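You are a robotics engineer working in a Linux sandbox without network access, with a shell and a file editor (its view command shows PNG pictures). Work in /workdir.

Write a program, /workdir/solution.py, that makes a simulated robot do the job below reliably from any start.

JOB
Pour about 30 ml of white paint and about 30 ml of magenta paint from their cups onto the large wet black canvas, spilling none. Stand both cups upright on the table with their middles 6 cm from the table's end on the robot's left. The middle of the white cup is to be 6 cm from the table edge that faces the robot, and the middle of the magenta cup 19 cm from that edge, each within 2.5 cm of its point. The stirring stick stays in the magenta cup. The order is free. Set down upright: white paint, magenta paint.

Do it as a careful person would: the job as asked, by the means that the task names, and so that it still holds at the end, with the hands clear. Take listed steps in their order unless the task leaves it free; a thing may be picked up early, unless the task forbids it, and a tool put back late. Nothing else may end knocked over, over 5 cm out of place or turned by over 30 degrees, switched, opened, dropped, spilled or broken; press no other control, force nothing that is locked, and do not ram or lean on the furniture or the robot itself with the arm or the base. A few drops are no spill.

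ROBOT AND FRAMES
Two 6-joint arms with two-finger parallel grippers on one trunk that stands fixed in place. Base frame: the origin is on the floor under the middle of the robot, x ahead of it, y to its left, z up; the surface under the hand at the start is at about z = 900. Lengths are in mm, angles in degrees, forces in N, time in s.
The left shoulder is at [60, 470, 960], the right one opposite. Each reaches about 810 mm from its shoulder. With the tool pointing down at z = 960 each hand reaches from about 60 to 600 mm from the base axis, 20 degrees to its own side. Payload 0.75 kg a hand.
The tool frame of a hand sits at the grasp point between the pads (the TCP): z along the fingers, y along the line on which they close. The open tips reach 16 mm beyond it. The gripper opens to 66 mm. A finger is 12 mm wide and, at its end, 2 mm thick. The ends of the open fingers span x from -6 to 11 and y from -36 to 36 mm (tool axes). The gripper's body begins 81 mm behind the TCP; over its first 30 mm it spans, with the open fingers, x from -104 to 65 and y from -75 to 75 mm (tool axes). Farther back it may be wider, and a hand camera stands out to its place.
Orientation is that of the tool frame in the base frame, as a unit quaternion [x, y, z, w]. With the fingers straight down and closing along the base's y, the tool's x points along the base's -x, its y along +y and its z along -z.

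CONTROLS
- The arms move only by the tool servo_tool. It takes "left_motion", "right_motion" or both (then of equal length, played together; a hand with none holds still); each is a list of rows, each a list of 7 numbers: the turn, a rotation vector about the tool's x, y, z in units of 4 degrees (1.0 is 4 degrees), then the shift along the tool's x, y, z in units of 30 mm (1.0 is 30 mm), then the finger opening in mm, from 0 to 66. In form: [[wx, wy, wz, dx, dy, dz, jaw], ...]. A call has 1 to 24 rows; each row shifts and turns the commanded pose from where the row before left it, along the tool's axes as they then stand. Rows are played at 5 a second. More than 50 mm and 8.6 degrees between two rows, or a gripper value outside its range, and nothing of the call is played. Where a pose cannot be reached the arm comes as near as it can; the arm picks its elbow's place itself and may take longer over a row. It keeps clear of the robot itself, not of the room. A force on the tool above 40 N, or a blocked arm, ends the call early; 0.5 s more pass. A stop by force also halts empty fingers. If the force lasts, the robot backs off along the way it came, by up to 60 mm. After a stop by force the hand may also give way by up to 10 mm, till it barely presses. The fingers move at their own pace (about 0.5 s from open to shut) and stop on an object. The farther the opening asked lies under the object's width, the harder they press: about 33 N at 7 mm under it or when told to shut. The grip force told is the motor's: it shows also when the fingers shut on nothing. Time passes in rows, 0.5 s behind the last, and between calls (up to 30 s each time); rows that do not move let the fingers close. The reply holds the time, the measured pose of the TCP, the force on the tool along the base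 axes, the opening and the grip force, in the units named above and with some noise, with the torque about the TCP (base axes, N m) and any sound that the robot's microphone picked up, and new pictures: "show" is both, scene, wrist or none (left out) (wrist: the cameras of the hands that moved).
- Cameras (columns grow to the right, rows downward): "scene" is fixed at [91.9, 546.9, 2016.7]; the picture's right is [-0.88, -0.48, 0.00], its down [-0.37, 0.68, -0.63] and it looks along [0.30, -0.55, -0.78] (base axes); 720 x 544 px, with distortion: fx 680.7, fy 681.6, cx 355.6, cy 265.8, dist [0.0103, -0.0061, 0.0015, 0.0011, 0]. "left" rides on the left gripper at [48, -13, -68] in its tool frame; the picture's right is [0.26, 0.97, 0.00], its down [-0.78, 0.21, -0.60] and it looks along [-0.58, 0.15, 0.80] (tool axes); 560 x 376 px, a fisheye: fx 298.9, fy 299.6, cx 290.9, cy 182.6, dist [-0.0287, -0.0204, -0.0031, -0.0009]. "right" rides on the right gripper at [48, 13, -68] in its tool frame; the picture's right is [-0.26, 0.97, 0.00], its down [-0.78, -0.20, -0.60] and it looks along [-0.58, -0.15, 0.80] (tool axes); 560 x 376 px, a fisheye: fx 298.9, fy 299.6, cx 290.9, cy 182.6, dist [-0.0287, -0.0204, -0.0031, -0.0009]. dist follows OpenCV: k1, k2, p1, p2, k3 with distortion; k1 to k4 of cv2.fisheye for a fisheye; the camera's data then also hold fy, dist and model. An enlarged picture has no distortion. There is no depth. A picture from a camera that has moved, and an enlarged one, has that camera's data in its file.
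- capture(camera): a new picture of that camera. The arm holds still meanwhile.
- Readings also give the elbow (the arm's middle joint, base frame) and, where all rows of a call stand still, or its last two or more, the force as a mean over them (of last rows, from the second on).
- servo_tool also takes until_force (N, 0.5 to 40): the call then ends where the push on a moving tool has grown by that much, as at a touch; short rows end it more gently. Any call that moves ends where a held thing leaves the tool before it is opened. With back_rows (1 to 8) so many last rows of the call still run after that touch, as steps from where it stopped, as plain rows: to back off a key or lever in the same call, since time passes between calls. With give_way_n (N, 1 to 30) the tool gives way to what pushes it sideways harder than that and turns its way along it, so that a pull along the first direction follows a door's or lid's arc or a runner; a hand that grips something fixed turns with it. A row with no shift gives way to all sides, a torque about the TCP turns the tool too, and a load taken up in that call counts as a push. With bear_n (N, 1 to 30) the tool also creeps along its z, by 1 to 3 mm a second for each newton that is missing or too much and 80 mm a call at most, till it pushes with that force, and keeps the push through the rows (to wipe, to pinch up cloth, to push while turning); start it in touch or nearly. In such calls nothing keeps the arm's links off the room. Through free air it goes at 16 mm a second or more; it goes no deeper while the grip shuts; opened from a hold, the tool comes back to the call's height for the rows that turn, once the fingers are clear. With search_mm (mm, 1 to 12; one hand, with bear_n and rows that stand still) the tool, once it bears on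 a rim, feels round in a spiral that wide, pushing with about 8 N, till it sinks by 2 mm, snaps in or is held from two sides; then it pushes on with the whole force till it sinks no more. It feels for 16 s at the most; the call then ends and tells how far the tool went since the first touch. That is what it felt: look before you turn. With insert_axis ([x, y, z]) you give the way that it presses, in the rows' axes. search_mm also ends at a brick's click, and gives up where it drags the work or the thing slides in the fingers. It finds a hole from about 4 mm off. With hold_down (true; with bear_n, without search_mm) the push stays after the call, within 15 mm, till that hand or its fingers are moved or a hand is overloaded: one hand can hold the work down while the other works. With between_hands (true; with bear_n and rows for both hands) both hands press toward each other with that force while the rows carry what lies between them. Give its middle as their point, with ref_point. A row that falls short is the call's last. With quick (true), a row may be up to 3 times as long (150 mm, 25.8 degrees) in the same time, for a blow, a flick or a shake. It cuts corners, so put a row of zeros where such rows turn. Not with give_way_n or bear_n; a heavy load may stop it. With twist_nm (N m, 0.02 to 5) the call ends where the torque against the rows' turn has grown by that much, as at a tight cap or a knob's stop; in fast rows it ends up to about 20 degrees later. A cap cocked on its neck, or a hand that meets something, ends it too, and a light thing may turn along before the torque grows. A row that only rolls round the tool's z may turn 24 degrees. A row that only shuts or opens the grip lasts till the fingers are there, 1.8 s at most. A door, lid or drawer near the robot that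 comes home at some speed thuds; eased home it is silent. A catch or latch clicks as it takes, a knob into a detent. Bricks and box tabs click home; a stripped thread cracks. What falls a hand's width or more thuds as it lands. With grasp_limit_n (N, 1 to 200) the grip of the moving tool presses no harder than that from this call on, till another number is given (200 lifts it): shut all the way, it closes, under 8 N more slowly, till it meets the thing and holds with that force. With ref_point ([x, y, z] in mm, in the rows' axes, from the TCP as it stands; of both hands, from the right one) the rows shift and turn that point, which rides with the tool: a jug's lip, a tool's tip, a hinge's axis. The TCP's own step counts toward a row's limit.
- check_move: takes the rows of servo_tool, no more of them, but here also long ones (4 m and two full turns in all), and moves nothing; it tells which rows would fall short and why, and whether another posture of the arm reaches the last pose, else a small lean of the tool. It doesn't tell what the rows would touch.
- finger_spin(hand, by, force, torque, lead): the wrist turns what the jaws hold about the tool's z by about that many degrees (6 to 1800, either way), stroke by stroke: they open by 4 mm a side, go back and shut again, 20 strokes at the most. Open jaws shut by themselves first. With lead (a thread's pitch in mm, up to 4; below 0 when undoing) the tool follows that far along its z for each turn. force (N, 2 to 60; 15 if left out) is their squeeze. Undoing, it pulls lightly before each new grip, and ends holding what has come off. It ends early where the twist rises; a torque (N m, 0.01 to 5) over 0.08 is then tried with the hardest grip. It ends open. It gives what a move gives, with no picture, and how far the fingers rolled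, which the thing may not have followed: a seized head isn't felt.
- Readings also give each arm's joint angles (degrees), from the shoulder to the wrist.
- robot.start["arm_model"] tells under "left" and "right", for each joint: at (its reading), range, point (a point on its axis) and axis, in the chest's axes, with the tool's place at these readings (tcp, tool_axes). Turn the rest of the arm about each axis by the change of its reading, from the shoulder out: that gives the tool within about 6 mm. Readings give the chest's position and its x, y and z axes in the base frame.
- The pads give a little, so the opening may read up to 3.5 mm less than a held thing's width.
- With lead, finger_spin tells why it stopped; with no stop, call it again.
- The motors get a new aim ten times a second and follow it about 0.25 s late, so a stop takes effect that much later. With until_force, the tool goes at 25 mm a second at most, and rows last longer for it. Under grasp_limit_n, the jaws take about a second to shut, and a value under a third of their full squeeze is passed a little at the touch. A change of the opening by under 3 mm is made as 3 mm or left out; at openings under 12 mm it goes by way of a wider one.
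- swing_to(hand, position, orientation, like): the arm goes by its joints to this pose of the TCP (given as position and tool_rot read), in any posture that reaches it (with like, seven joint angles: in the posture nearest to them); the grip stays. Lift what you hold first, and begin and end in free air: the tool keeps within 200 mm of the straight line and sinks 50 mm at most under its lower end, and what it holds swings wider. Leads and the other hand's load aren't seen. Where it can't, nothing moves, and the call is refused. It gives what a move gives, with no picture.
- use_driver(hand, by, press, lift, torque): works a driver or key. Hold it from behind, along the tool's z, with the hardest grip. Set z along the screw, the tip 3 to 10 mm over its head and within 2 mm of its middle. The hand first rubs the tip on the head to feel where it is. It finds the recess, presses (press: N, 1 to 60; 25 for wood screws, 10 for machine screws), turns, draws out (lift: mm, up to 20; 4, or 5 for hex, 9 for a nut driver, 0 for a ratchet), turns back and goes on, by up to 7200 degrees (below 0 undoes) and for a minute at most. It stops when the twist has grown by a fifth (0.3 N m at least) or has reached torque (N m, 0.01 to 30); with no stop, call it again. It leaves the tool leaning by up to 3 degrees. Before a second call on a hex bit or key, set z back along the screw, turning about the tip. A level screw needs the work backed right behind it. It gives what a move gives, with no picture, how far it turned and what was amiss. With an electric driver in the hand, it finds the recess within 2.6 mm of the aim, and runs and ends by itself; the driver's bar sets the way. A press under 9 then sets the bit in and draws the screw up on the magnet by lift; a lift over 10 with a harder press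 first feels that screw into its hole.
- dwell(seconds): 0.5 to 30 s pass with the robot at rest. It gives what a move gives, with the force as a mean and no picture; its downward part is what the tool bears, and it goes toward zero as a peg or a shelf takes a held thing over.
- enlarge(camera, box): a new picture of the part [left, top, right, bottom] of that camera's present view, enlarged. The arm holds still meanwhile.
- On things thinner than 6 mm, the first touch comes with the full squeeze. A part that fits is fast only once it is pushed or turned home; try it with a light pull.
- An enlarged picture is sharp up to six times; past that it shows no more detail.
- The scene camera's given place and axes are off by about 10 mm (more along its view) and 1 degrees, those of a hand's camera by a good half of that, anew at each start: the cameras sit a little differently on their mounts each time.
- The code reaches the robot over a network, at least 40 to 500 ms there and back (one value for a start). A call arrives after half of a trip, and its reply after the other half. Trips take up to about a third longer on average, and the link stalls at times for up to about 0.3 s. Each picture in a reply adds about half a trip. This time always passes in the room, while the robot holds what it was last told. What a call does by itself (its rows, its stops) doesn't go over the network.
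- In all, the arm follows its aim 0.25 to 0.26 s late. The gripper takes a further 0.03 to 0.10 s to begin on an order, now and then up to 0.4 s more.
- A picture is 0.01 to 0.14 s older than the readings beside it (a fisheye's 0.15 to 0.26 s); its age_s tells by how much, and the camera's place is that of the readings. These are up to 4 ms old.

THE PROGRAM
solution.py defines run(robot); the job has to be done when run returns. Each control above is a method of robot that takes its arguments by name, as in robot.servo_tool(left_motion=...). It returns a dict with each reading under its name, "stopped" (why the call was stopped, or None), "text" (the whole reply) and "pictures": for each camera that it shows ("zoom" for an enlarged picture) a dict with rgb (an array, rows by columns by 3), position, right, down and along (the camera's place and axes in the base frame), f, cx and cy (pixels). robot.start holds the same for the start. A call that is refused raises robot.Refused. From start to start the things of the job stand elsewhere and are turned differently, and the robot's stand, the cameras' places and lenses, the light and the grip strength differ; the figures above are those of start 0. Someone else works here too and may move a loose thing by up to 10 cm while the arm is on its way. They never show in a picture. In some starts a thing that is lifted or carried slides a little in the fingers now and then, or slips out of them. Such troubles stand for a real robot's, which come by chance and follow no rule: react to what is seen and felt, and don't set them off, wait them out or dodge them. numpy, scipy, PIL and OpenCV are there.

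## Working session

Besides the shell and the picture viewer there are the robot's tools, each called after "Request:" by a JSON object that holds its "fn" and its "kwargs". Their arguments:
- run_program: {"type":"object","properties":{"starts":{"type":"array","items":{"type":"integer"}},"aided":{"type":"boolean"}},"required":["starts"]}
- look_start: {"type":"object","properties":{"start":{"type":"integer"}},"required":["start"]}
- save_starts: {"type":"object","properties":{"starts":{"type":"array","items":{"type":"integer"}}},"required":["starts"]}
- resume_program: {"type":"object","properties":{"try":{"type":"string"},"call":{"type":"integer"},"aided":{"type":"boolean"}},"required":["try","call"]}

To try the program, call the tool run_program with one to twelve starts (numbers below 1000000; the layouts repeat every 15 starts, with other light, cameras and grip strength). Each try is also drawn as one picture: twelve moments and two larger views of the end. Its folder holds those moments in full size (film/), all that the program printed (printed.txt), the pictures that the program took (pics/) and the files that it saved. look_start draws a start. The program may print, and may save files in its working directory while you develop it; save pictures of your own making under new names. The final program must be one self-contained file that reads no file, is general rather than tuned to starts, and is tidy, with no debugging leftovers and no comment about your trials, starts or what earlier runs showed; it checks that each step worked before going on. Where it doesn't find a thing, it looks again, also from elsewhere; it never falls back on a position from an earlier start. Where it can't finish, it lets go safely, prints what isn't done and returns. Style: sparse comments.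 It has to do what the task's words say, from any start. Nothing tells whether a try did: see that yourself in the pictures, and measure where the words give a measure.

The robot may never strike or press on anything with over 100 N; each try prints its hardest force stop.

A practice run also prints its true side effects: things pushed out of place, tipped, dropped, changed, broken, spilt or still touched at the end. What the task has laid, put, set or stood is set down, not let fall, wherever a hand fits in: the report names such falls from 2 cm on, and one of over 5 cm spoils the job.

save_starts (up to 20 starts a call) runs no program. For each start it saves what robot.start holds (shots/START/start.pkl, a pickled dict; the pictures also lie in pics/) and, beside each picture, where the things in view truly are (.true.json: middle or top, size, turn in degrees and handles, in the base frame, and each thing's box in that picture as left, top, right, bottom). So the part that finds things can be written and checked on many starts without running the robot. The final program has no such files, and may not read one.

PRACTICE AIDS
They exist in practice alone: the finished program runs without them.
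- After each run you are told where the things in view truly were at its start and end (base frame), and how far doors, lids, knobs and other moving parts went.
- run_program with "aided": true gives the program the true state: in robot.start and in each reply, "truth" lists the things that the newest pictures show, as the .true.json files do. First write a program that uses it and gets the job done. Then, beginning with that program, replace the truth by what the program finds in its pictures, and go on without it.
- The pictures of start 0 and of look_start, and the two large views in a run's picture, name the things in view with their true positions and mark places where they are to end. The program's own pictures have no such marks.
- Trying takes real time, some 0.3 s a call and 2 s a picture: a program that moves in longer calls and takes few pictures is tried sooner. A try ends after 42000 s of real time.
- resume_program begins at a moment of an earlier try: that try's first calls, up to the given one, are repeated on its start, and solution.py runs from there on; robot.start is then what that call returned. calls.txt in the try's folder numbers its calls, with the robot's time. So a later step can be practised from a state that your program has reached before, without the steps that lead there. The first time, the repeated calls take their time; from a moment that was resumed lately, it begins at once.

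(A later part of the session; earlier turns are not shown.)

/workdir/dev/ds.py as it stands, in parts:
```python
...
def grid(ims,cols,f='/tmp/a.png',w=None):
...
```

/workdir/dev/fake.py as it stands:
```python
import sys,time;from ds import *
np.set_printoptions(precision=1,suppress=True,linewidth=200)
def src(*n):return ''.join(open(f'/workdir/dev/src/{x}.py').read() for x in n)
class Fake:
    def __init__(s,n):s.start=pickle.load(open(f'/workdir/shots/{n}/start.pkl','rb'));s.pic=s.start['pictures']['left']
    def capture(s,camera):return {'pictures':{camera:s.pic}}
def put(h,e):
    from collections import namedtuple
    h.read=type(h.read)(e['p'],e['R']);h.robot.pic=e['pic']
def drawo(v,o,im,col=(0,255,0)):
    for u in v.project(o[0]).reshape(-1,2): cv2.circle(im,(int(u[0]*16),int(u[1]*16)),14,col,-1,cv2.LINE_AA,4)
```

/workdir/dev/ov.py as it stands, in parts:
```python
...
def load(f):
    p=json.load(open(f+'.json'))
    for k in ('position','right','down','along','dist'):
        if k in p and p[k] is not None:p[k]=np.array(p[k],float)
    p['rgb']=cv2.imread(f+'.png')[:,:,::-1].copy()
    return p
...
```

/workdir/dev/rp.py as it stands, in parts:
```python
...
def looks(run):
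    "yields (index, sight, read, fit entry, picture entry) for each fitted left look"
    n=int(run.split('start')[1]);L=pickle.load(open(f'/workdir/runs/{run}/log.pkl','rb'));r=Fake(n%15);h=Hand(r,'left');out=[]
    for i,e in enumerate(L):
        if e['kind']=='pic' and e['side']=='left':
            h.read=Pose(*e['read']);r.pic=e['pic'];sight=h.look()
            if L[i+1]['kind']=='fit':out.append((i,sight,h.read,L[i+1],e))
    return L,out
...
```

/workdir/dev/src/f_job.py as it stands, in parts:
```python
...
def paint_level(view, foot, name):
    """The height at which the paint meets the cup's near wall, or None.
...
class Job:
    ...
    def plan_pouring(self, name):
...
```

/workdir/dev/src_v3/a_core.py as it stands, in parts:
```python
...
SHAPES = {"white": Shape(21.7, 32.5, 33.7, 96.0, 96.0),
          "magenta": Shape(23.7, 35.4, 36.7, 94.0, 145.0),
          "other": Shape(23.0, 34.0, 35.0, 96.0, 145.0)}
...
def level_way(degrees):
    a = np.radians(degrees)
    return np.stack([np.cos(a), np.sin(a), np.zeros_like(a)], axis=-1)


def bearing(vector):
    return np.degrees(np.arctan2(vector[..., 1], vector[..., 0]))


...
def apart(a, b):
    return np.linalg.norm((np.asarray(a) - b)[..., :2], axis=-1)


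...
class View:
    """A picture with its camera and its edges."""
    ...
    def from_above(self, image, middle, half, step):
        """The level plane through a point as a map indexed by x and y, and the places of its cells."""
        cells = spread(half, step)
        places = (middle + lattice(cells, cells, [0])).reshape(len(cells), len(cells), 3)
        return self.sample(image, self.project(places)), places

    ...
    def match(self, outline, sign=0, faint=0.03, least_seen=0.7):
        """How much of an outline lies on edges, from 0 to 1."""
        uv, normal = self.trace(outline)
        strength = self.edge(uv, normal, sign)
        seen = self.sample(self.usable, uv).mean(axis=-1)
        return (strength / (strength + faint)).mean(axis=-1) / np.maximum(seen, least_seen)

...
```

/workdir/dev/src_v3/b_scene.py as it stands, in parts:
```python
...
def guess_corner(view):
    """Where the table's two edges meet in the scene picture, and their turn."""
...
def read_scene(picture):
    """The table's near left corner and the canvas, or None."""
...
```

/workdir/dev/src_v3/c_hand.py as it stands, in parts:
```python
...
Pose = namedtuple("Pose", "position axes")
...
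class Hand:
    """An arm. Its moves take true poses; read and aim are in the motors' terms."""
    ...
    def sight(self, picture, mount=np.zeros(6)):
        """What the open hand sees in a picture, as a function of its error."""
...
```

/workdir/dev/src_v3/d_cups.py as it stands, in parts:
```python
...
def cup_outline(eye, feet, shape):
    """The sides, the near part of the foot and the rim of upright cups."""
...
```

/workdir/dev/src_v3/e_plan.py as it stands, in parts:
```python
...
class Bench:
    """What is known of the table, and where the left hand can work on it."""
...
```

Request:
{"fn": "run_program", "kwargs": {"starts": [49,50,51,56,61,54]}}

```text
start 49: the program ran to its end; ended at 322 s after 158 calls; force stops 0; side effects: none; picture: runs/017_start49/film.png
truly, at the start (base frame, mm): white paint cup middle [428.0, 197.0, 948.0], turned -75.0 degrees; large wet canvas middle [554.0, -184.0, 925.0], turned 172.0 degrees; island top middle [879.0, -491.0, 881.0], turned 90.0 degrees; magenta paint cup middle [559.0, 166.0, 947.0], turned 90.0 degrees; white-dipped stirring stick middle [339.0, -539.0, 901.0], turned -75.0 degrees; silicone spatula middle [440.0, -654.0, 907.0], turned -8.0 degrees; magenta-dipped stirring stick middle [564.0, 183.0, 971.0], turned 75.0 degrees; navy-dipped stirring stick middle [670.0, -632.0, 971.0], turned -157.0 degrees
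truly, at the end (base frame, mm): white paint cup middle [343.0, 178.0, 948.0], turned -75.0 degrees; large wet canvas middle [554.0, -184.0, 925.0], turned 172.0 degrees; island top middle [879.0, -491.0, 881.0], turned 90.0 degrees; magenta paint cup middle [473.0, 179.0, 947.0], turned 91.0 degrees; white-dipped stirring stick middle [339.0, -539.0, 901.0], turned -75.0 degrees; magenta-dipped stirring stick middle [457.0, 182.0, 970.0], turned 168.0 degrees; silicone spatula middle [440.0, -654.0, 907.0], turned -8.0 degrees; navy-dipped stirring stick middle [670.0, -632.0, 971.0], turned -157.0 degrees; measuring jug middle [697.0, -625.0, 962.0], turned -171.0 degrees
truly, parts that move: torch gas knob turns from 0 (shut) to 90 (open) degrees: 0 at the start, 0 to 0 on the way, 0 at the end; torch igniter button slides from 0 (shut) to 6 (open) mm: -0 at the start, -0 to -0 on the way, -0 at the end
pick white -70.0 15.0
contents white 91.5
post 88 0.249 [  0.1   2.9  -0.5  12.9 -28.   31. ]
contents white 92.7
post 66 0.103 [  0.4   3.3  -0.5  13.3 -27.2  37.6]
contents white 91.4
post 102 0.532 [ -0.2   2.8  -0.1  13.3 -31.7  27.4]
contents white 91.5
post 77 0.148 [  0.2   2.9  -0.3  14.7 -28.   33.6]
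contents white 92.7
post 66 0.097 [  0.4   3.2  -0.3  14.6 -28.1  37.3]
onset 56.3 brim 56.1
ran to 63.3 of 63.4
contents white 64.3
poured white 29.8 area [np.float64(9239.0625)]
pick magenta -70.0 15.0
contents magenta 110.1
post 88 0.000 [  0.1   3.6  -0.4  14.8 -34.7  26.4]
onset 51.9 brim 52.8
ran to 59.8 of 59.6
contents magenta None
poured magenta 31.9 area [np.float64(11101.5625)]

start 50: the program ran to its end; ended at 294 s after 158 calls; force stops 0; side effects: none; picture: runs/017_start50/film.png
truly, at the start (base frame, mm): white paint cup middle [519.0, 252.0, 948.0], turned 5.0 degrees; large wet canvas middle [569.0, -240.0, 908.0], turned -1.0 degrees; island top middle [929.0, -441.0, 881.0], turned 90.0 degrees; magenta paint cup middle [609.0, 216.0, 947.0], turned 90.0 degrees; white-dipped stirring stick middle [389.0, -489.0, 901.0], turned -74.0 degrees; silicone spatula middle [490.0, -604.0, 907.0], turned -8.0 degrees; magenta-dipped stirring stick middle [614.0, 233.0, 971.0], turned 75.0 degrees
truly, at the end (base frame, mm): white paint cup middle [392.0, 230.0, 948.0], turned 1.0 degrees; large wet canvas middle [569.0, -240.0, 908.0], turned -1.0 degrees; island top middle [929.0, -441.0, 881.0], turned 90.0 degrees; magenta paint cup middle [524.0, 221.0, 947.0], turned 100.0 degrees; white-dipped stirring stick middle [389.0, -489.0, 901.0], turned -74.0 degrees; silicone spatula middle [490.0, -604.0, 907.0], turned -8.0 degrees; magenta-dipped stirring stick middle [541.0, 227.0, 970.0], turned 32.0 degrees; navy-dipped stirring stick middle [720.0, -582.0, 971.0], turned -157.0 degrees; measuring jug middle [747.0, -575.0, 962.0], turned -171.0 degrees
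truly, parts that move: torch gas knob turns from 0 (shut) to 90 (open) degrees: 0 at the start, 0 to 0 on the way, 0 at the end; torch igniter button slides from 0 (shut) to 6 (open) mm: -0 at the start, -0 to -0 on the way, -0 at the end
pick white -65.0 15.0
contents white 79.5
post 88 0.021 [-4.   1.4  1.  -5.1  6.   2.3]
contents white 80.8
post 66 0.000 [-5.9  2.4  1.7 -8.5  1.9 19.8]
onset 59.8 brim 59.3
ran to 66.8 of 66.6
contents white 52.8
poured white 30.9 area [np.float64(8946.875)]
pick magenta -75.0 15.0
contents magenta 119.2
post 88 0.000 [-4.5  1.5  1.2 -7.4 -1.8 11.1]
onset 56.7 brim 50.4
ran to 64.8 of 64.9
contents magenta None
poured magenta 34.1 area [np.float64(12854.6875)]

start 51: the program ran to its end; ended at 278 s after 148 calls; force stops 0; side effects: none; picture: runs/017_start51/film.png
truly, at the start (base frame, mm): white paint cup middle [468.0, 176.0, 948.0], turned -179.0 degrees; large wet canvas middle [573.0, -225.0, 925.0], turned 174.0 degrees; island top middle [879.0, -491.0, 881.0], turned 90.0 degrees; magenta paint cup middle [559.0, 166.0, 947.0], turned 90.0 degrees; white-dipped stirring stick middle [339.0, -539.0, 901.0], turned -75.0 degrees; silicone spatula middle [440.0, -654.0, 907.0], turned -8.0 degrees; magenta-dipped stirring stick middle [564.0, 183.0, 971.0], turned 75.0 degrees; navy-dipped stirring stick middle [670.0, -632.0, 971.0], turned -157.0 degrees
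truly, at the end (base frame, mm): white paint cup middle [347.0, 178.0, 948.0], turned -166.0 degrees; large wet canvas middle [573.0, -225.0, 925.0], turned 174.0 degrees; island top middle [879.0, -491.0, 881.0], turned 90.0 degrees; magenta paint cup middle [477.0, 179.0, 947.0], turned 91.0 degrees; white-dipped stirring stick middle [339.0, -539.0, 901.0], turned -75.0 degrees; silicone spatula middle [440.0, -654.0, 907.0], turned -8.0 degrees; magenta-dipped stirring stick middle [454.0, 170.0, 976.0], turned 169.0 degrees; navy-dipped stirring stick middle [670.0, -632.0, 971.0], turned -157.0 degrees; measuring jug middle [697.0, -625.0, 962.0], turned -171.0 degrees
truly, parts that move: torch gas knob turns from 0 (shut) to 90 (open) degrees: 0 at the start, 0 to 0 on the way, 0 at the end; torch igniter button slides from 0 (shut) to 6 (open) mm: -0 at the start, -0 to -0 on the way, -0 at the end
pick white -85.0 15.0
contents white 81.6
post 88 0.000 [-0.8  1.  -0.3  2.  29.1 -6.9]
onset 63.1 brim 59.1
ran to 69.8 of 69.9
contents white 55.0
poured white 26.7 area [np.float64(7475.0)]
pick magenta -75.0 15.0
contents magenta 113.6
post 88 0.000 [-1.6  0.8 -0.4  2.2 40.4 -3.4]
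onset 55.1 brim 51.9
ran to 63.1 of 63.0
contents magenta None
poured magenta 30.0 area [np.float64(9903.125)]

start 56: the program ran to its end; ended at 319 s after 146 calls; force stops 0; side effects: none; picture: runs/017_start56/film.png
truly, at the start (base frame, mm): white paint cup middle [465.0, 156.0, 948.0], turned -10.0 degrees; large wet canvas middle [708.0, -204.0, 925.0], turned -178.0 degrees; island top middle [879.0, -491.0, 881.0], turned 90.0 degrees; magenta paint cup middle [559.0, 166.0, 947.0], turned 90.0 degrees; white-dipped stirring stick middle [339.0, -539.0, 901.0], turned -75.0 degrees; silicone spatula middle [440.0, -654.0, 907.0], turned -8.0 degrees; magenta-dipped stirring stick middle [564.0, 183.0, 971.0], turned 75.0 degrees; navy-dipped stirring stick middle [670.0, -632.0, 971.0], turned -157.0 degrees
truly, at the end (base frame, mm): white paint cup middle [346.0, 179.0, 948.0], turned -4.0 degrees; large wet canvas middle [708.0, -204.0, 925.0], turned -178.0 degrees; island top middle [879.0, -491.0, 881.0], turned 90.0 degrees; magenta paint cup middle [474.0, 177.0, 947.0], turned 90.0 degrees; white-dipped stirring stick middle [339.0, -539.0, 901.0], turned -75.0 degrees; magenta-dipped stirring stick middle [464.0, 190.0, 970.0], turned 126.0 degrees; silicone spatula middle [440.0, -654.0, 907.0], turned -8.0 degrees; navy-dipped stirring stick middle [670.0, -632.0, 971.0], turned -157.0 degrees; measuring jug middle [697.0, -625.0, 962.0], turned -171.0 degrees
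truly, parts that move: torch gas knob turns from 0 (shut) to 90 (open) degrees: 0 at the start, 0 to 0 on the way, 0 at the end; torch igniter button slides from 0 (shut) to 6 (open) mm: -0 at the start, -0 to -0 on the way, -0 at the end
pick white -75.0 15.0
contents white 78.1
post 88 0.000 [ 0.8 -0.2 -1.2 15.   4.2  9. ]
onset 62.3 brim 59.9
ran to 69.1 of 69.1
contents white 50.3
poured white 27.7 area [np.float64(6757.8125)]
pick magenta -75.0 15.0
contents magenta 95.0
post 88 0.000 [-0.1 -0.6 -1.2 15.1  6.2 12.8]
onset 59.4 brim 56.4
ran to 66.6 of 66.7
contents magenta None
poured magenta 27.5 area [np.float64(8581.25)]

start 61: the program ran to its end; ended at 1800 s after 800 calls; force stops 0; side effects: none; picture: runs/017_start61/film.png
truly, at the start (base frame, mm): white paint cup middle [449.0, 122.0, 948.0], turned 23.0 degrees; large wet canvas middle [609.0, -209.0, 925.0], turned 5.0 degrees; island top middle [879.0, -541.0, 881.0], turned 90.0 degrees; magenta paint cup middle [559.0, 116.0, 947.0], turned 90.0 degrees; white-dipped stirring stick middle [339.0, -589.0, 901.0], turned -75.0 degrees; silicone spatula middle [440.0, -704.0, 907.0], turned -8.0 degrees
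truly, at the end (base frame, mm): white paint cup middle [351.0, 126.0, 948.0], turned 31.0 degrees; large wet canvas middle [609.0, -209.0, 925.0], turned 5.0 degrees; island top middle [879.0, -541.0, 881.0], turned 90.0 degrees; magenta paint cup middle [480.0, 121.0, 947.0], turned 92.0 degrees; magenta-dipped stirring stick middle [469.0, 109.0, 970.0], turned -126.0 degrees; copper-dipped stirring stick middle [625.0, 83.0, 901.0], turned -174.0 degrees; gold paint cup middle [731.0, 116.0, 948.0], turned 90.0 degrees; gold-dipped stirring stick middle [743.0, 103.0, 971.0], turned -48.0 degrees; white-dipped stirring stick middle [339.0, -589.0, 901.0], turned -75.0 degrees
truly, parts that move: torch gas knob turns from 0 (shut) to 90 (open) degrees: 0 at the start, 0 to 0 on the way, 0 at the end; torch igniter button slides from 0 (shut) to 6 (open) mm: -0 at the start, -0 to -0 on the way, -0 at the end
2.9   2.2  -1.1 -20.    1.8   1.9]
the right hand's camera gets no view of the magenta paint
pick magenta -75.0 15.0
contents magenta 16.2
post 88 1.000 [ -1.7   2.3  -0.5 -21.5   1.9   3.9]
contents magenta 16.4
post 66 1.000 [ -0.9   3.    0.1 -23.6   0.6   2.6]
contents magenta None
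post 102 1.285 [ -1.6   1.6  -1.1 -20.6   1.1  -1.4]
contents magenta 15.8
post 77 1.000 [ -1.    2.8  -0.3 -22.8  -0.3  -4.9]
contents magenta 15.7
post 88 1.000 [ -1.1   2.6  -0.7 -22.   -0.1  -7.7]
onset 80.6 brim 75.2
ran to 80.6 of 87.2
contents magenta 14.3
ran to 78.7 of 86.6
contents magenta 11.6
ran to 79.0 of 84.9
contents magenta 12.0
poured magenta 5.4 area [np.float64(1840.625)]
pick magenta -75.0 15.0
contents magenta 11.4
post 88 0.955 [  0.4   2.1  -0.5 -22.3   1.2 -11.7]
contents magenta 13.4
post 66 0.970 [  1.3   3.2   0.  -24.5  -0.8  -9.2]
contents magenta None
post 102 1.176 [  0.5   1.6  -1.1 -21.8   0.2 -12. ]
contents magenta 13.3
post 77 0.965 [  0.8   2.7  -0.3 -23.9   0.9 -10.7]
contents magenta 12.4
post 88 0.962 [  0.6   2.   -0.6 -23.    0.2 -12.2]
onset None brim 76.4
ran to 84.0 of 83.9
contents magenta None
ran to 80.7 of 84.0
contents magenta None
ran to 79.4 of 84.0
contents magenta 9.9
poured magenta 9.6 area [np.float64(1050.0)]
pick magenta -75.0 15.0
contents magenta 15.3
post 88 1.000 [  1.    2.7  -0.9 -22.4  -4.5 -11.6]
contents magenta 15.0
post 66 1.000 [  0.9   2.5  -0.  -24.3  -3.7  -7.3]
contents magenta None
post 102 1.268 [ -1.4   2.2  -1.6 -20.7  -2.5   0.1]
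contents magenta 15.4
post 77 1.000 [ -1.1   2.5  -0.5 -23.6  -2.9  -1. ]
contents magenta 14.8
post 88 1.000 [ -1.2   2.6  -0.9 -22.5  -3.8  -3.5]
onset 78.6 brim 75.5
ran to 79.1 of 84.9
contents magenta 14.9
ran to 79.2 of 84.7
contents magenta 13.5
ran to 79.3 of 84.5
contents magenta None
poured magenta 5.3 area [np.float64(2345.3125)]
pick magenta -75.0 15.0
contents magenta None
post 88 1.268 [ -1.4   1.4  -0.6 -23.3   1.9   1.4]
contents magenta 14.1
post 66 0.986 [ -0.6   2.2  -0.  -25.4   0.6  -1.1]
contents magenta None
post 102 1.191 [ -1.3   0.7  -1.1 -22.7   1.1  -0.7]
contents magenta 13.5
post 77 0.996 [ -1.    1.9  -0.4 -24.6   1.   -3.5]
contents magenta 13.6
post 66 1.000 [ -0.5   2.4   0.  -25.8   0.5  -4.7]
onset 75.2 brim 75.9
ran to 79.3 of 81.2
contents magenta 14.0
ran to 79.4 of 82.9
contents magenta 11.7
ran to 79.0 of 83.4
contents magenta None
poured magenta 7.7 area [np.float64(1907.8125)]
Not done: only 8 ml of the magenta paint are poured

start 54: the program ran to its end; ended at 327 s after 182 calls; force stops 0; side effects: none; picture: runs/017_start54/film.png
truly, at the start (base frame, mm): white paint cup middle [466.0, 241.0, 948.0], turned 148.0 degrees; large wet canvas middle [604.0, -136.0, 909.0], turned 3.0 degrees; island top middle [929.0, -441.0, 881.0], turned 90.0 degrees; magenta paint cup middle [609.0, 216.0, 947.0], turned 90.0 degrees; white-dipped stirring stick middle [389.0, -489.0, 901.0], turned -75.0 degrees; silicone spatula middle [490.0, -604.0, 907.0], turned -8.0 degrees; magenta-dipped stirring stick middle [614.0, 233.0, 971.0], turned 75.0 degrees
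truly, at the end (base frame, mm): white paint cup middle [398.0, 224.0, 948.0], turned 151.0 degrees; large wet canvas middle [604.0, -136.0, 909.0], turned 3.0 degrees; island top middle [929.0, -441.0, 881.0], turned 90.0 degrees; magenta paint cup middle [523.0, 218.0, 947.0], turned 96.0 degrees; white-dipped stirring stick middle [389.0, -489.0, 901.0], turned -75.0 degrees; silicone spatula middle [490.0, -604.0, 907.0], turned -8.0 degrees; magenta-dipped stirring stick middle [520.0, 202.0, 970.0], turned -97.0 degrees; navy-dipped stirring stick middle [720.0, -582.0, 971.0], turned -157.0 degrees; measuring jug middle [747.0, -575.0, 962.0], turned -171.0 degrees
truly, parts that move: torch gas knob turns from 0 (shut) to 90 (open) degrees: 0 at the start, 0 to 0 on the way, 0 at the end; torch igniter button slides from 0 (shut) to 6 (open) mm: -0 at the start, -0 to -0 on the way, -0 at the end; water spray bottle trigger turns from 0 (shut) to 20 (open) degrees: -0 at the start, -0 to -0 on the way, -0 at the end
pick white -70.0 15.0
contents white 69.1
post 88 0.370 [  1.3   1.1   0.4 -12.9   9.9   0.8]
contents white 70.9
post 66 0.441 [  2.6   2.    0.1 -10.1  15.5   1.9]
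contents white 69.2
post 77 0.369 [  2.1   2.    0.3 -11.3  11.4  -1.4]
contents white 69.2
post 77 0.372 [  2.2   2.1   0.2 -11.2  11.6  -4.1]
onset 67.5 brim 62.0
ran to 74.7 of 74.4
contents white None
poured white 31.4 area [np.float64(7320.3125)]
pick magenta -70.0 15.0
contents magenta None
post 88 0.300 [  4.7   2.   -0.2 -10.    8.5 -13.9]
contents magenta 72.8
post 66 0.000 [  4.5   0.8  -5.8 -13.9 -38.8   0.1]
onset 64.8 brim 61.1
ran to 72.7 of 72.4
contents magenta 79.9
poured magenta 29.6 area [np.float64(9332.8125)]
```

```bash
cd /workdir/runs; head -60 017_start61/printed.txt | cut -c1-150; cd ../dev; python hl.py 017_start49 017_start50 017_start51 017_start56 017_start54; cp /tmp/a.png /tmp/a1.png; python hl.py 017_start61 | cut -c1-400
```

```text
pick white -70.0 15.0
contents white 67.5
post 88 0.000 [ -2.9   2.1   0.4 -15.2   1.9  16. ]
onset 63.6 brim 62.4
ran to 70.3 of 70.5
contents white 45.1
ran to 72.4 of 71.9
contents white None
poured white 31.0 area [np.float64(8775.0)]
pick magenta -70.0 15.0
contents magenta None
post 88 0.300 [ -2.8   3.7   0.4 -15.   -2.8  14.9]
contents magenta 19.5
post 66 0.000 [ -0.4   3.8  -4.1 -17.2 -39.5   3.1]
onset 69.6 brim 74.0
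ran to 77.8 of 77.5
contents magenta 22.2
ran to 77.9 of 77.8
contents magenta 19.4
ran to 78.4 of 77.9
contents magenta 20.0
poured magenta 18.3 area [np.float64(12151.5625)]
pick magenta -80.0 15.0
contents magenta 36.2
post 88 0.345 [  0.3   2.6  -1.1 -24.7  -3.2  -3.7]
contents magenta 37.3
post 66 0.321 [ -0.2   3.3  -0.2 -24.9   2.3   6.3]
contents magenta 36.2
post 102 0.326 [ -0.4   2.2  -1.2 -22.7   3.7  -2. ]
contents magenta 37.3
post 77 0.306 [  0.    2.3  -0.5 -25.4  -1.4   2.7]
contents magenta 37.3
post 77 0.300 [ -1.6   2.4  -0.4 -24.6   3.5  13.4]
onset 73.8 brim 69.1
ran to 79.0 of 86.5
contents magenta 19.2
ran to 79.2 of 86.2
contents magenta 14.9
ran to 79.0 of 85.5
contents magenta 14.9
poured magenta 3.1 area [np.float64(7364.0625)]
pick magenta -75.0 15.0
contents magenta None
post 88 1.300 [  0.8   2.9  -0.9 -23.3  -2.5 -11.2]
contents magenta 17.2
post 66 1.000 [ -0.3   2.5  -0.1 -24.1   1.5  -3.8]
contents magenta 16.2
post 102 0.990 [ -1.2   2.6  -1.3 -20.   -1.9  -4.8]
contents magenta 16.1
post 77 1.000 [ -2.4   3.   -0.3 -22.1   1.8   5. ]
contents magenta None
post 102 1.298 [ -2.9   2.2  -1.1 -20.    1.8   1.9]
the right hand's camera gets no view of the magenta paint
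pick magenta -75.0 15.0
contents magenta 16.2
post 88 1.000 [ -1.7   2.3  -0.5 -21.5   1.9   3.9]
contents magenta 16.4
post 66 1.000 [ -0.9   3.    0.1 -23.6   0.6   2.6]
contents magenta None
post 102 1.285 [ -1.6   1.6  -1.1 -20.6   1.1  -1.4]
017_start49 w table 52.0 38.75 28.8 held 51.25 51.75 51.25 51.25 51.75 39.0
017_start49 m table None 41.25 None held 51.5 None None
017_start50 w table 46.0 30.5 31.7 held 46.0 46.5 33.0
017_start50 m table 53.5 41.5 32.0 held 54.75 None None
017_start51 w table 45.0 35.75 19.3 held 47.0 34.0
017_start51 m table 54.0 None None held 52.75 None None
017_start54 w table 40.5 26.0 28.3 held 41.0 41.75 41.0 41.0 None None
017_start54 m table 41.75 29.25 30.0 held None None 36.75 39.75
017_start56 w table 41.75 33.25 17.3 held 45.0 31.5
017_start56 m table 44.25 33.5 26.6 held 46.0 None None
017_start61 w table 41.25 None None held 40.75 29.0 None None
017_start61 m table 57.0 10.25 110.6 held None None 12.75 14.0 12.25 12.5 20.75 21.25 20.75 21.25 21.25 12.5 10.25 10.25 None None 11.0 10.75 10.5 None None 10.5 10.5 None None 10.25 10.25 9.75 8.25 8.5 8.0 9.0 None None 9.0 8.5 None None None None 7.25 10.0 9.75 None None 10.0 9.75 10.0 9.25 None None None None 9.5 None None 9.25 9.25 9.25 8.0 None None
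```

View /workdir/runs/017_start61/film.png

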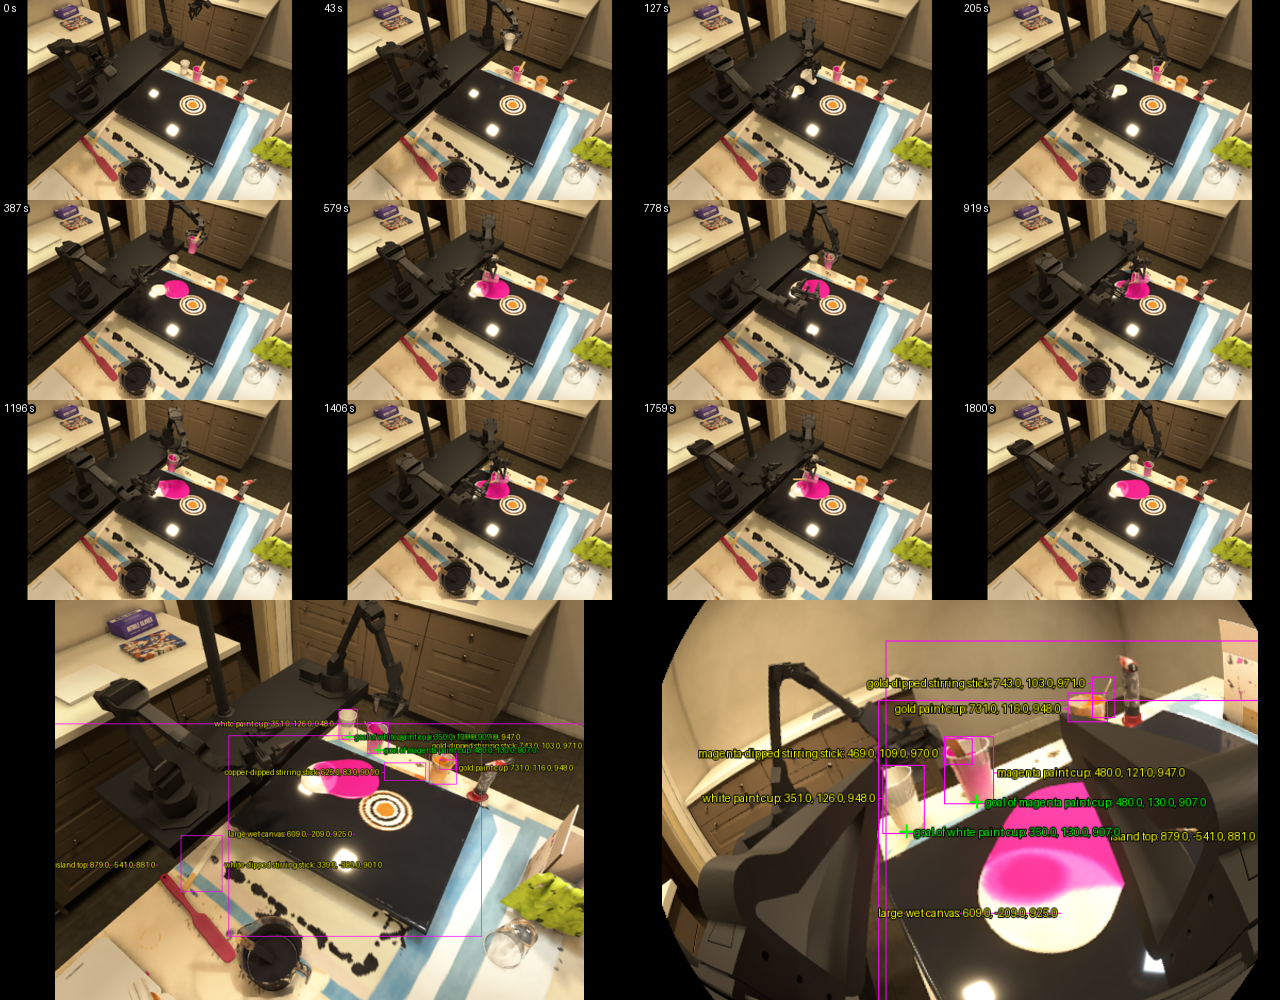

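```bash
cd /workdir/dev; ls -la --time-style=full-iso /workdir/runs/017_start*/printed.txt | cut -c30-; cat > zf.py <<'E'
from rp import *
ims=[]
for run,n in (('017_start61',7),('017_start54',7),('017_start49',5),('017_start50',5),('017_start51',5),('017_start56',5)):
    L=pickle.load(open(f'/workdir/runs/{run}/log.pkl','rb'));h=Hand(Fake(int(run.split('start')[1])%15),'right');k=0
    for e in L:
        if e['kind']=='find' and e['name']=='magenta' and k<n:
            k+=1
            if run[-2:] not in('61','54') and k not in(2,3):continue
            h.read=Pose(*e['read']);s=h.sight(e['zoom']);v=s(e['error'] if e['error'] is not None else e['error0'])
            im=np.clip(v.colour*220,0,255).astype(np.uint8).copy();o=cup_outline(v.eye,e['cup'][0],SHAPES['magenta']);drawo(v,o,im,(0,255,0))
            im=cv2.resize(im,(330,330));cv2.putText(im,f"{run[9:]} h{e['half']} t{e['t']:.0f} q{v.match(o):.2f} {e['error'] is not None}",(3,15),0,.5,(255,255,0));ims.append(im)
grid(ims,6)
E
python zf.py
```

```text
 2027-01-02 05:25:45.129644767 +0000 /workdir/runs/017_start49/printed.txt
 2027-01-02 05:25:52.125645023 +0000 /workdir/runs/017_start50/printed.txt
 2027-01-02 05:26:00.401645325 +0000 /workdir/runs/017_start51/printed.txt
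 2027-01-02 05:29:45.325653546 +0000 /workdir/runs/017_start54/printed.txt
 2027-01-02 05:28:55.633651730 +0000 /workdir/runs/017_start56/printed.txt
 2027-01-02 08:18:56.678024570 +0000 /workdir/runs/017_start61/printed.txt
```

View /tmp/a.png

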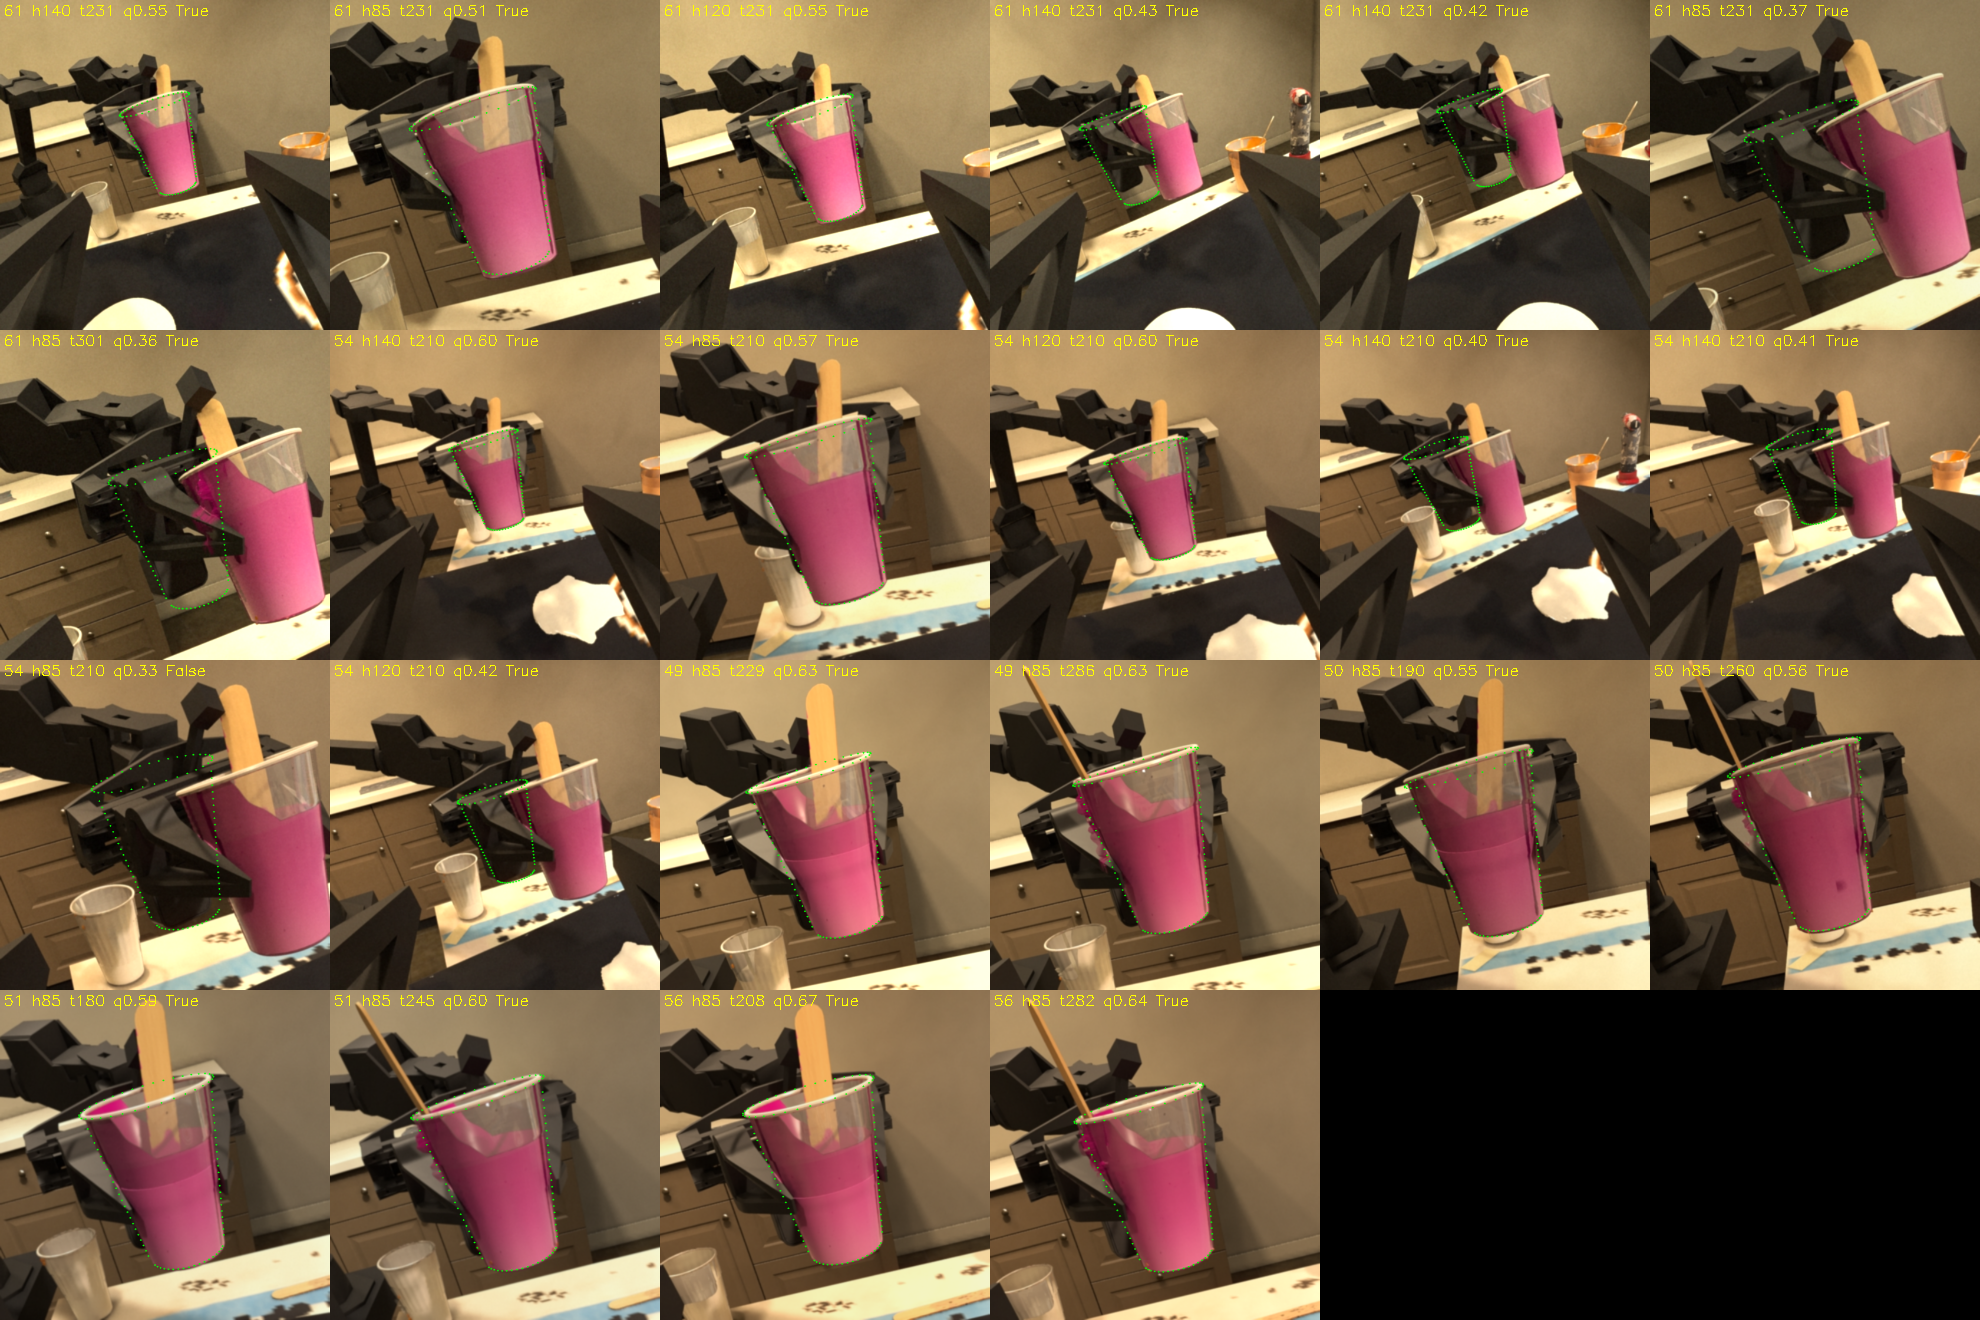

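View /tmp/a1.png

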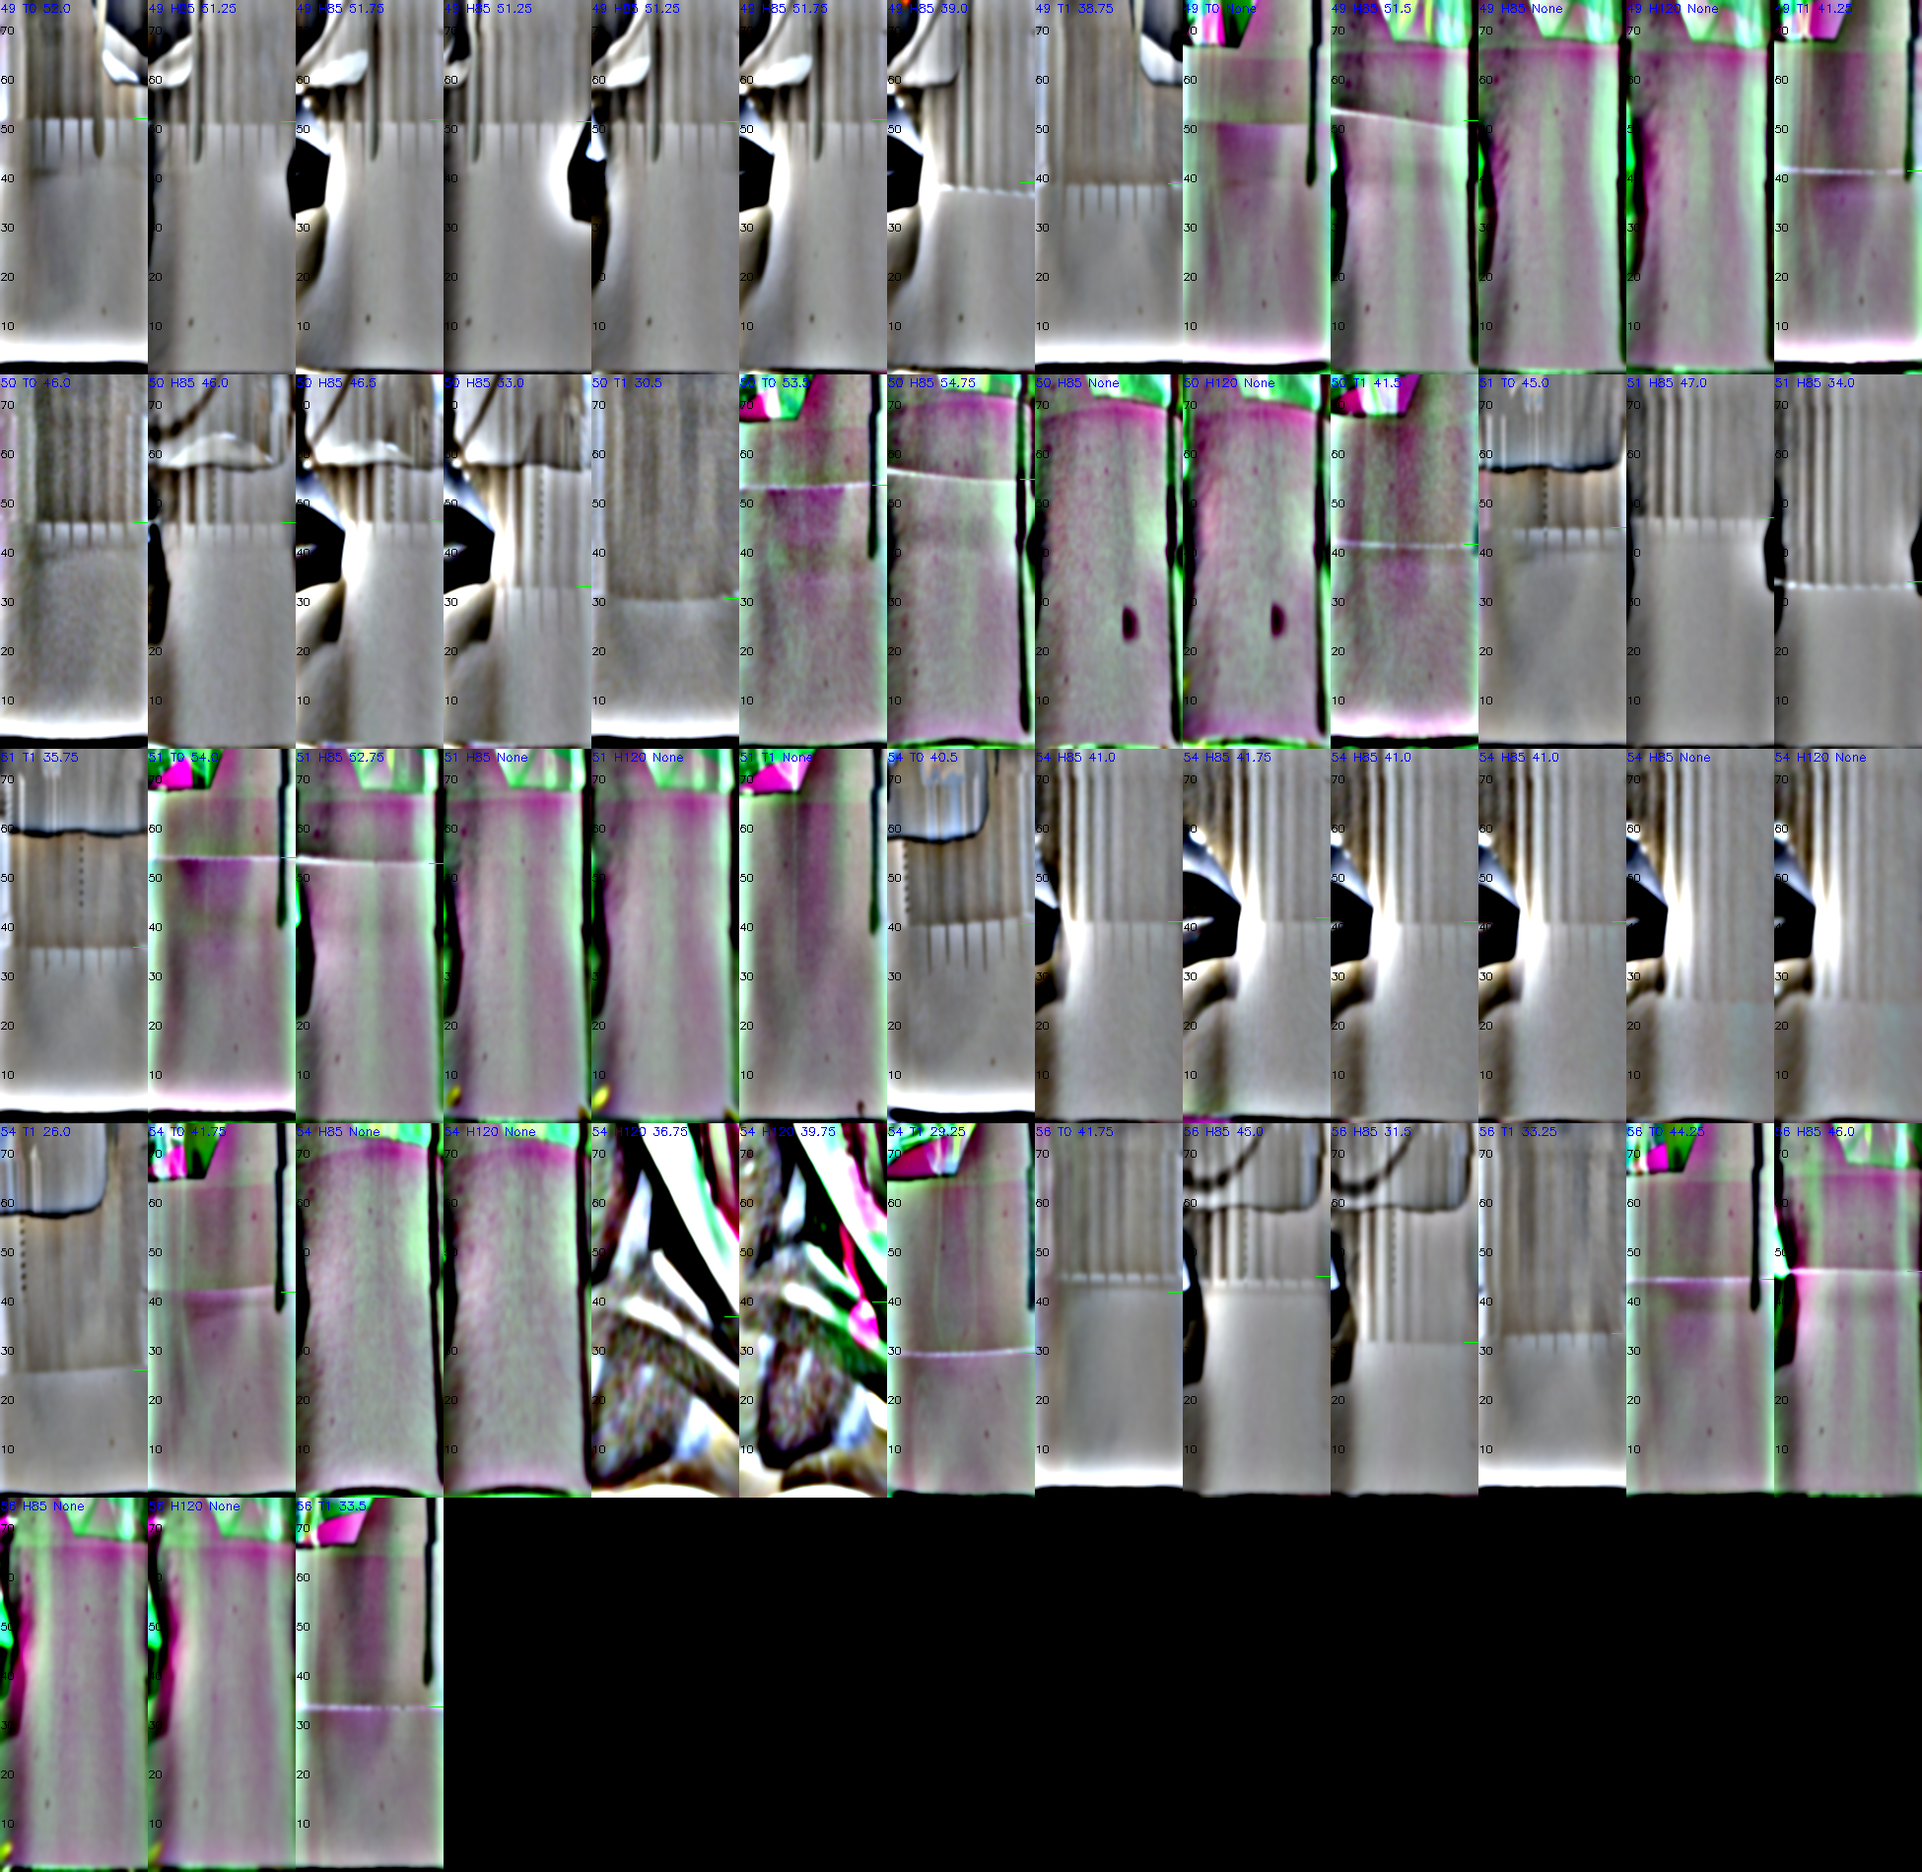

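```bash
cd /workdir/dev; cat > t_vis.py <<'E'
from rp import *
import pickle
S=[]
for run in sorted(os.path.basename(p) for a in ('015','016','017') for p in glob.glob(f'/workdir/runs/{a}*')):
    L=pickle.load(open(f'/workdir/runs/{run}/log.pkl','rb'));h=Hand(Fake(int(run.split('start')[1])%15),'right');seen=set()
    for i,e in enumerate(L):
        if e['kind']=='find':S.append((run,e))
        if e['kind']=='find' and e['half']==85 and e['error'] is not None and e['name']=='magenta' and e['t'] not in seen and e['t']<600:
            seen.add(e['t']);h.read=Pose(*e['read']);v=h.sight(e['zoom'])(e['error']);f,m,ax=e['cup'];b=bearing(v.eye-f)
            print(run[9:],f"t{e['t']:.0f}",'level',paint_level(v,f,'magenta'),f"cam z {v.eye[2]-f[2]:.0f} d {apart(v.eye,f):.0f} lean to cam {np.degrees(ax@level_way(b)):.1f} side {np.degrees(ax@level_way(b+90)):.1f}")
pickle.dump(S,open('finds.pkl','wb'));print(len(S))
E
python t_vis.py
```

```text
35 t219 level 52.75 cam z 120 d 293 lean to cam -0.2 side -0.2
35 t291 level 42.75 cam z 108 d 291 lean to cam 0.8 side 1.0
46 t203 level 48.5 cam z 136 d 290 lean to cam 1.4 side 1.1
46 t270 level 39.25 cam z 121 d 299 lean to cam -0.0 side 0.6
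46 t310 level 37.5 cam z 115 d 296 lean to cam 0.2 side 0.4
48 t191 level 47.75 cam z 123 d 293 lean to cam 0.7 side 0.3
48 t257 level 37.25 cam z 112 d 293 lean to cam -0.2 side 0.4
11 t511 level 57.0 cam z 140 d 296 lean to cam 0.2 side 0.0
49 t229 level 51.5 cam z 116 d 298 lean to cam 0.5 side 0.3
49 t286 level None cam z 113 d 300 lean to cam 1.2 side 1.8
50 t190 level 54.75 cam z 121 d 298 lean to cam 0.5 side 0.0
50 t260 level None cam z 118 d 290 lean to cam 1.4 side 1.0
51 t180 level 52.75 cam z 133 d 282 lean to cam 0.5 side 0.7
51 t245 level None cam z 122 d 283 lean to cam -0.0 side 0.3
54 t210 level None cam z 118 d 300 lean to cam -0.1 side 0.2
56 t208 level 46.0 cam z 133 d 291 lean to cam 0.7 side 0.3
56 t282 level None cam z 124 d 291 lean to cam 0.0 side 0.6
61 t231 level None cam z 127 d 298 lean to cam 1.8 side 1.2
61 t301 level 14.0 cam z 146 d 333 lean to cam 0.9 side 1.5
61 t340 level 12.25 cam z 138 d 333 lean to cam 0.1 side 0.6
61 t380 level 12.5 cam z 139 d 334 lean to cam 0.1 side 0.8
61 t451 level 20.75 cam z 137 d 291 lean to cam 0.4 side 0.1
61 t565 level 12.5 cam z 139 d 287 lean to cam 0.9 side 1.4
212
```

```bash
cd /workdir/dev; cat > t_pat.py <<'E'
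from rp import *
import pickle
ims=[]
for n in range(15):
    st=pickle.load(open(f'/workdir/shots/{n}/start.pkl','rb'));pic=st['pictures']['scene']
    corner,cv=read_scene(pic);v=View(pic);c0,yaw=guess_corner(v)
    im,pl=v.from_above(v.colour,cv.middle,380,2.5);im=np.clip(im*230,0,255).astype(np.uint8).copy()
    h=Hand(Fake(n),'left');b=Bench(h,corner,cv)
    for name,col in (('white',(0,255,0)),('magenta',(255,0,255))):
        p=b.plan_pouring(name,15);b.puddles.append(p.spot);u=(p.spot-cv.middle)[:2]/2.5+152;cv2.circle(im,(int(u[1]),int(u[0])),18,col,1)
    cv2.putText(im,str(n),(3,15),0,.6,(255,255,0));ims.append(im)
grid(ims,5)
E
python t_pat.py
```

```text
(no output)
```

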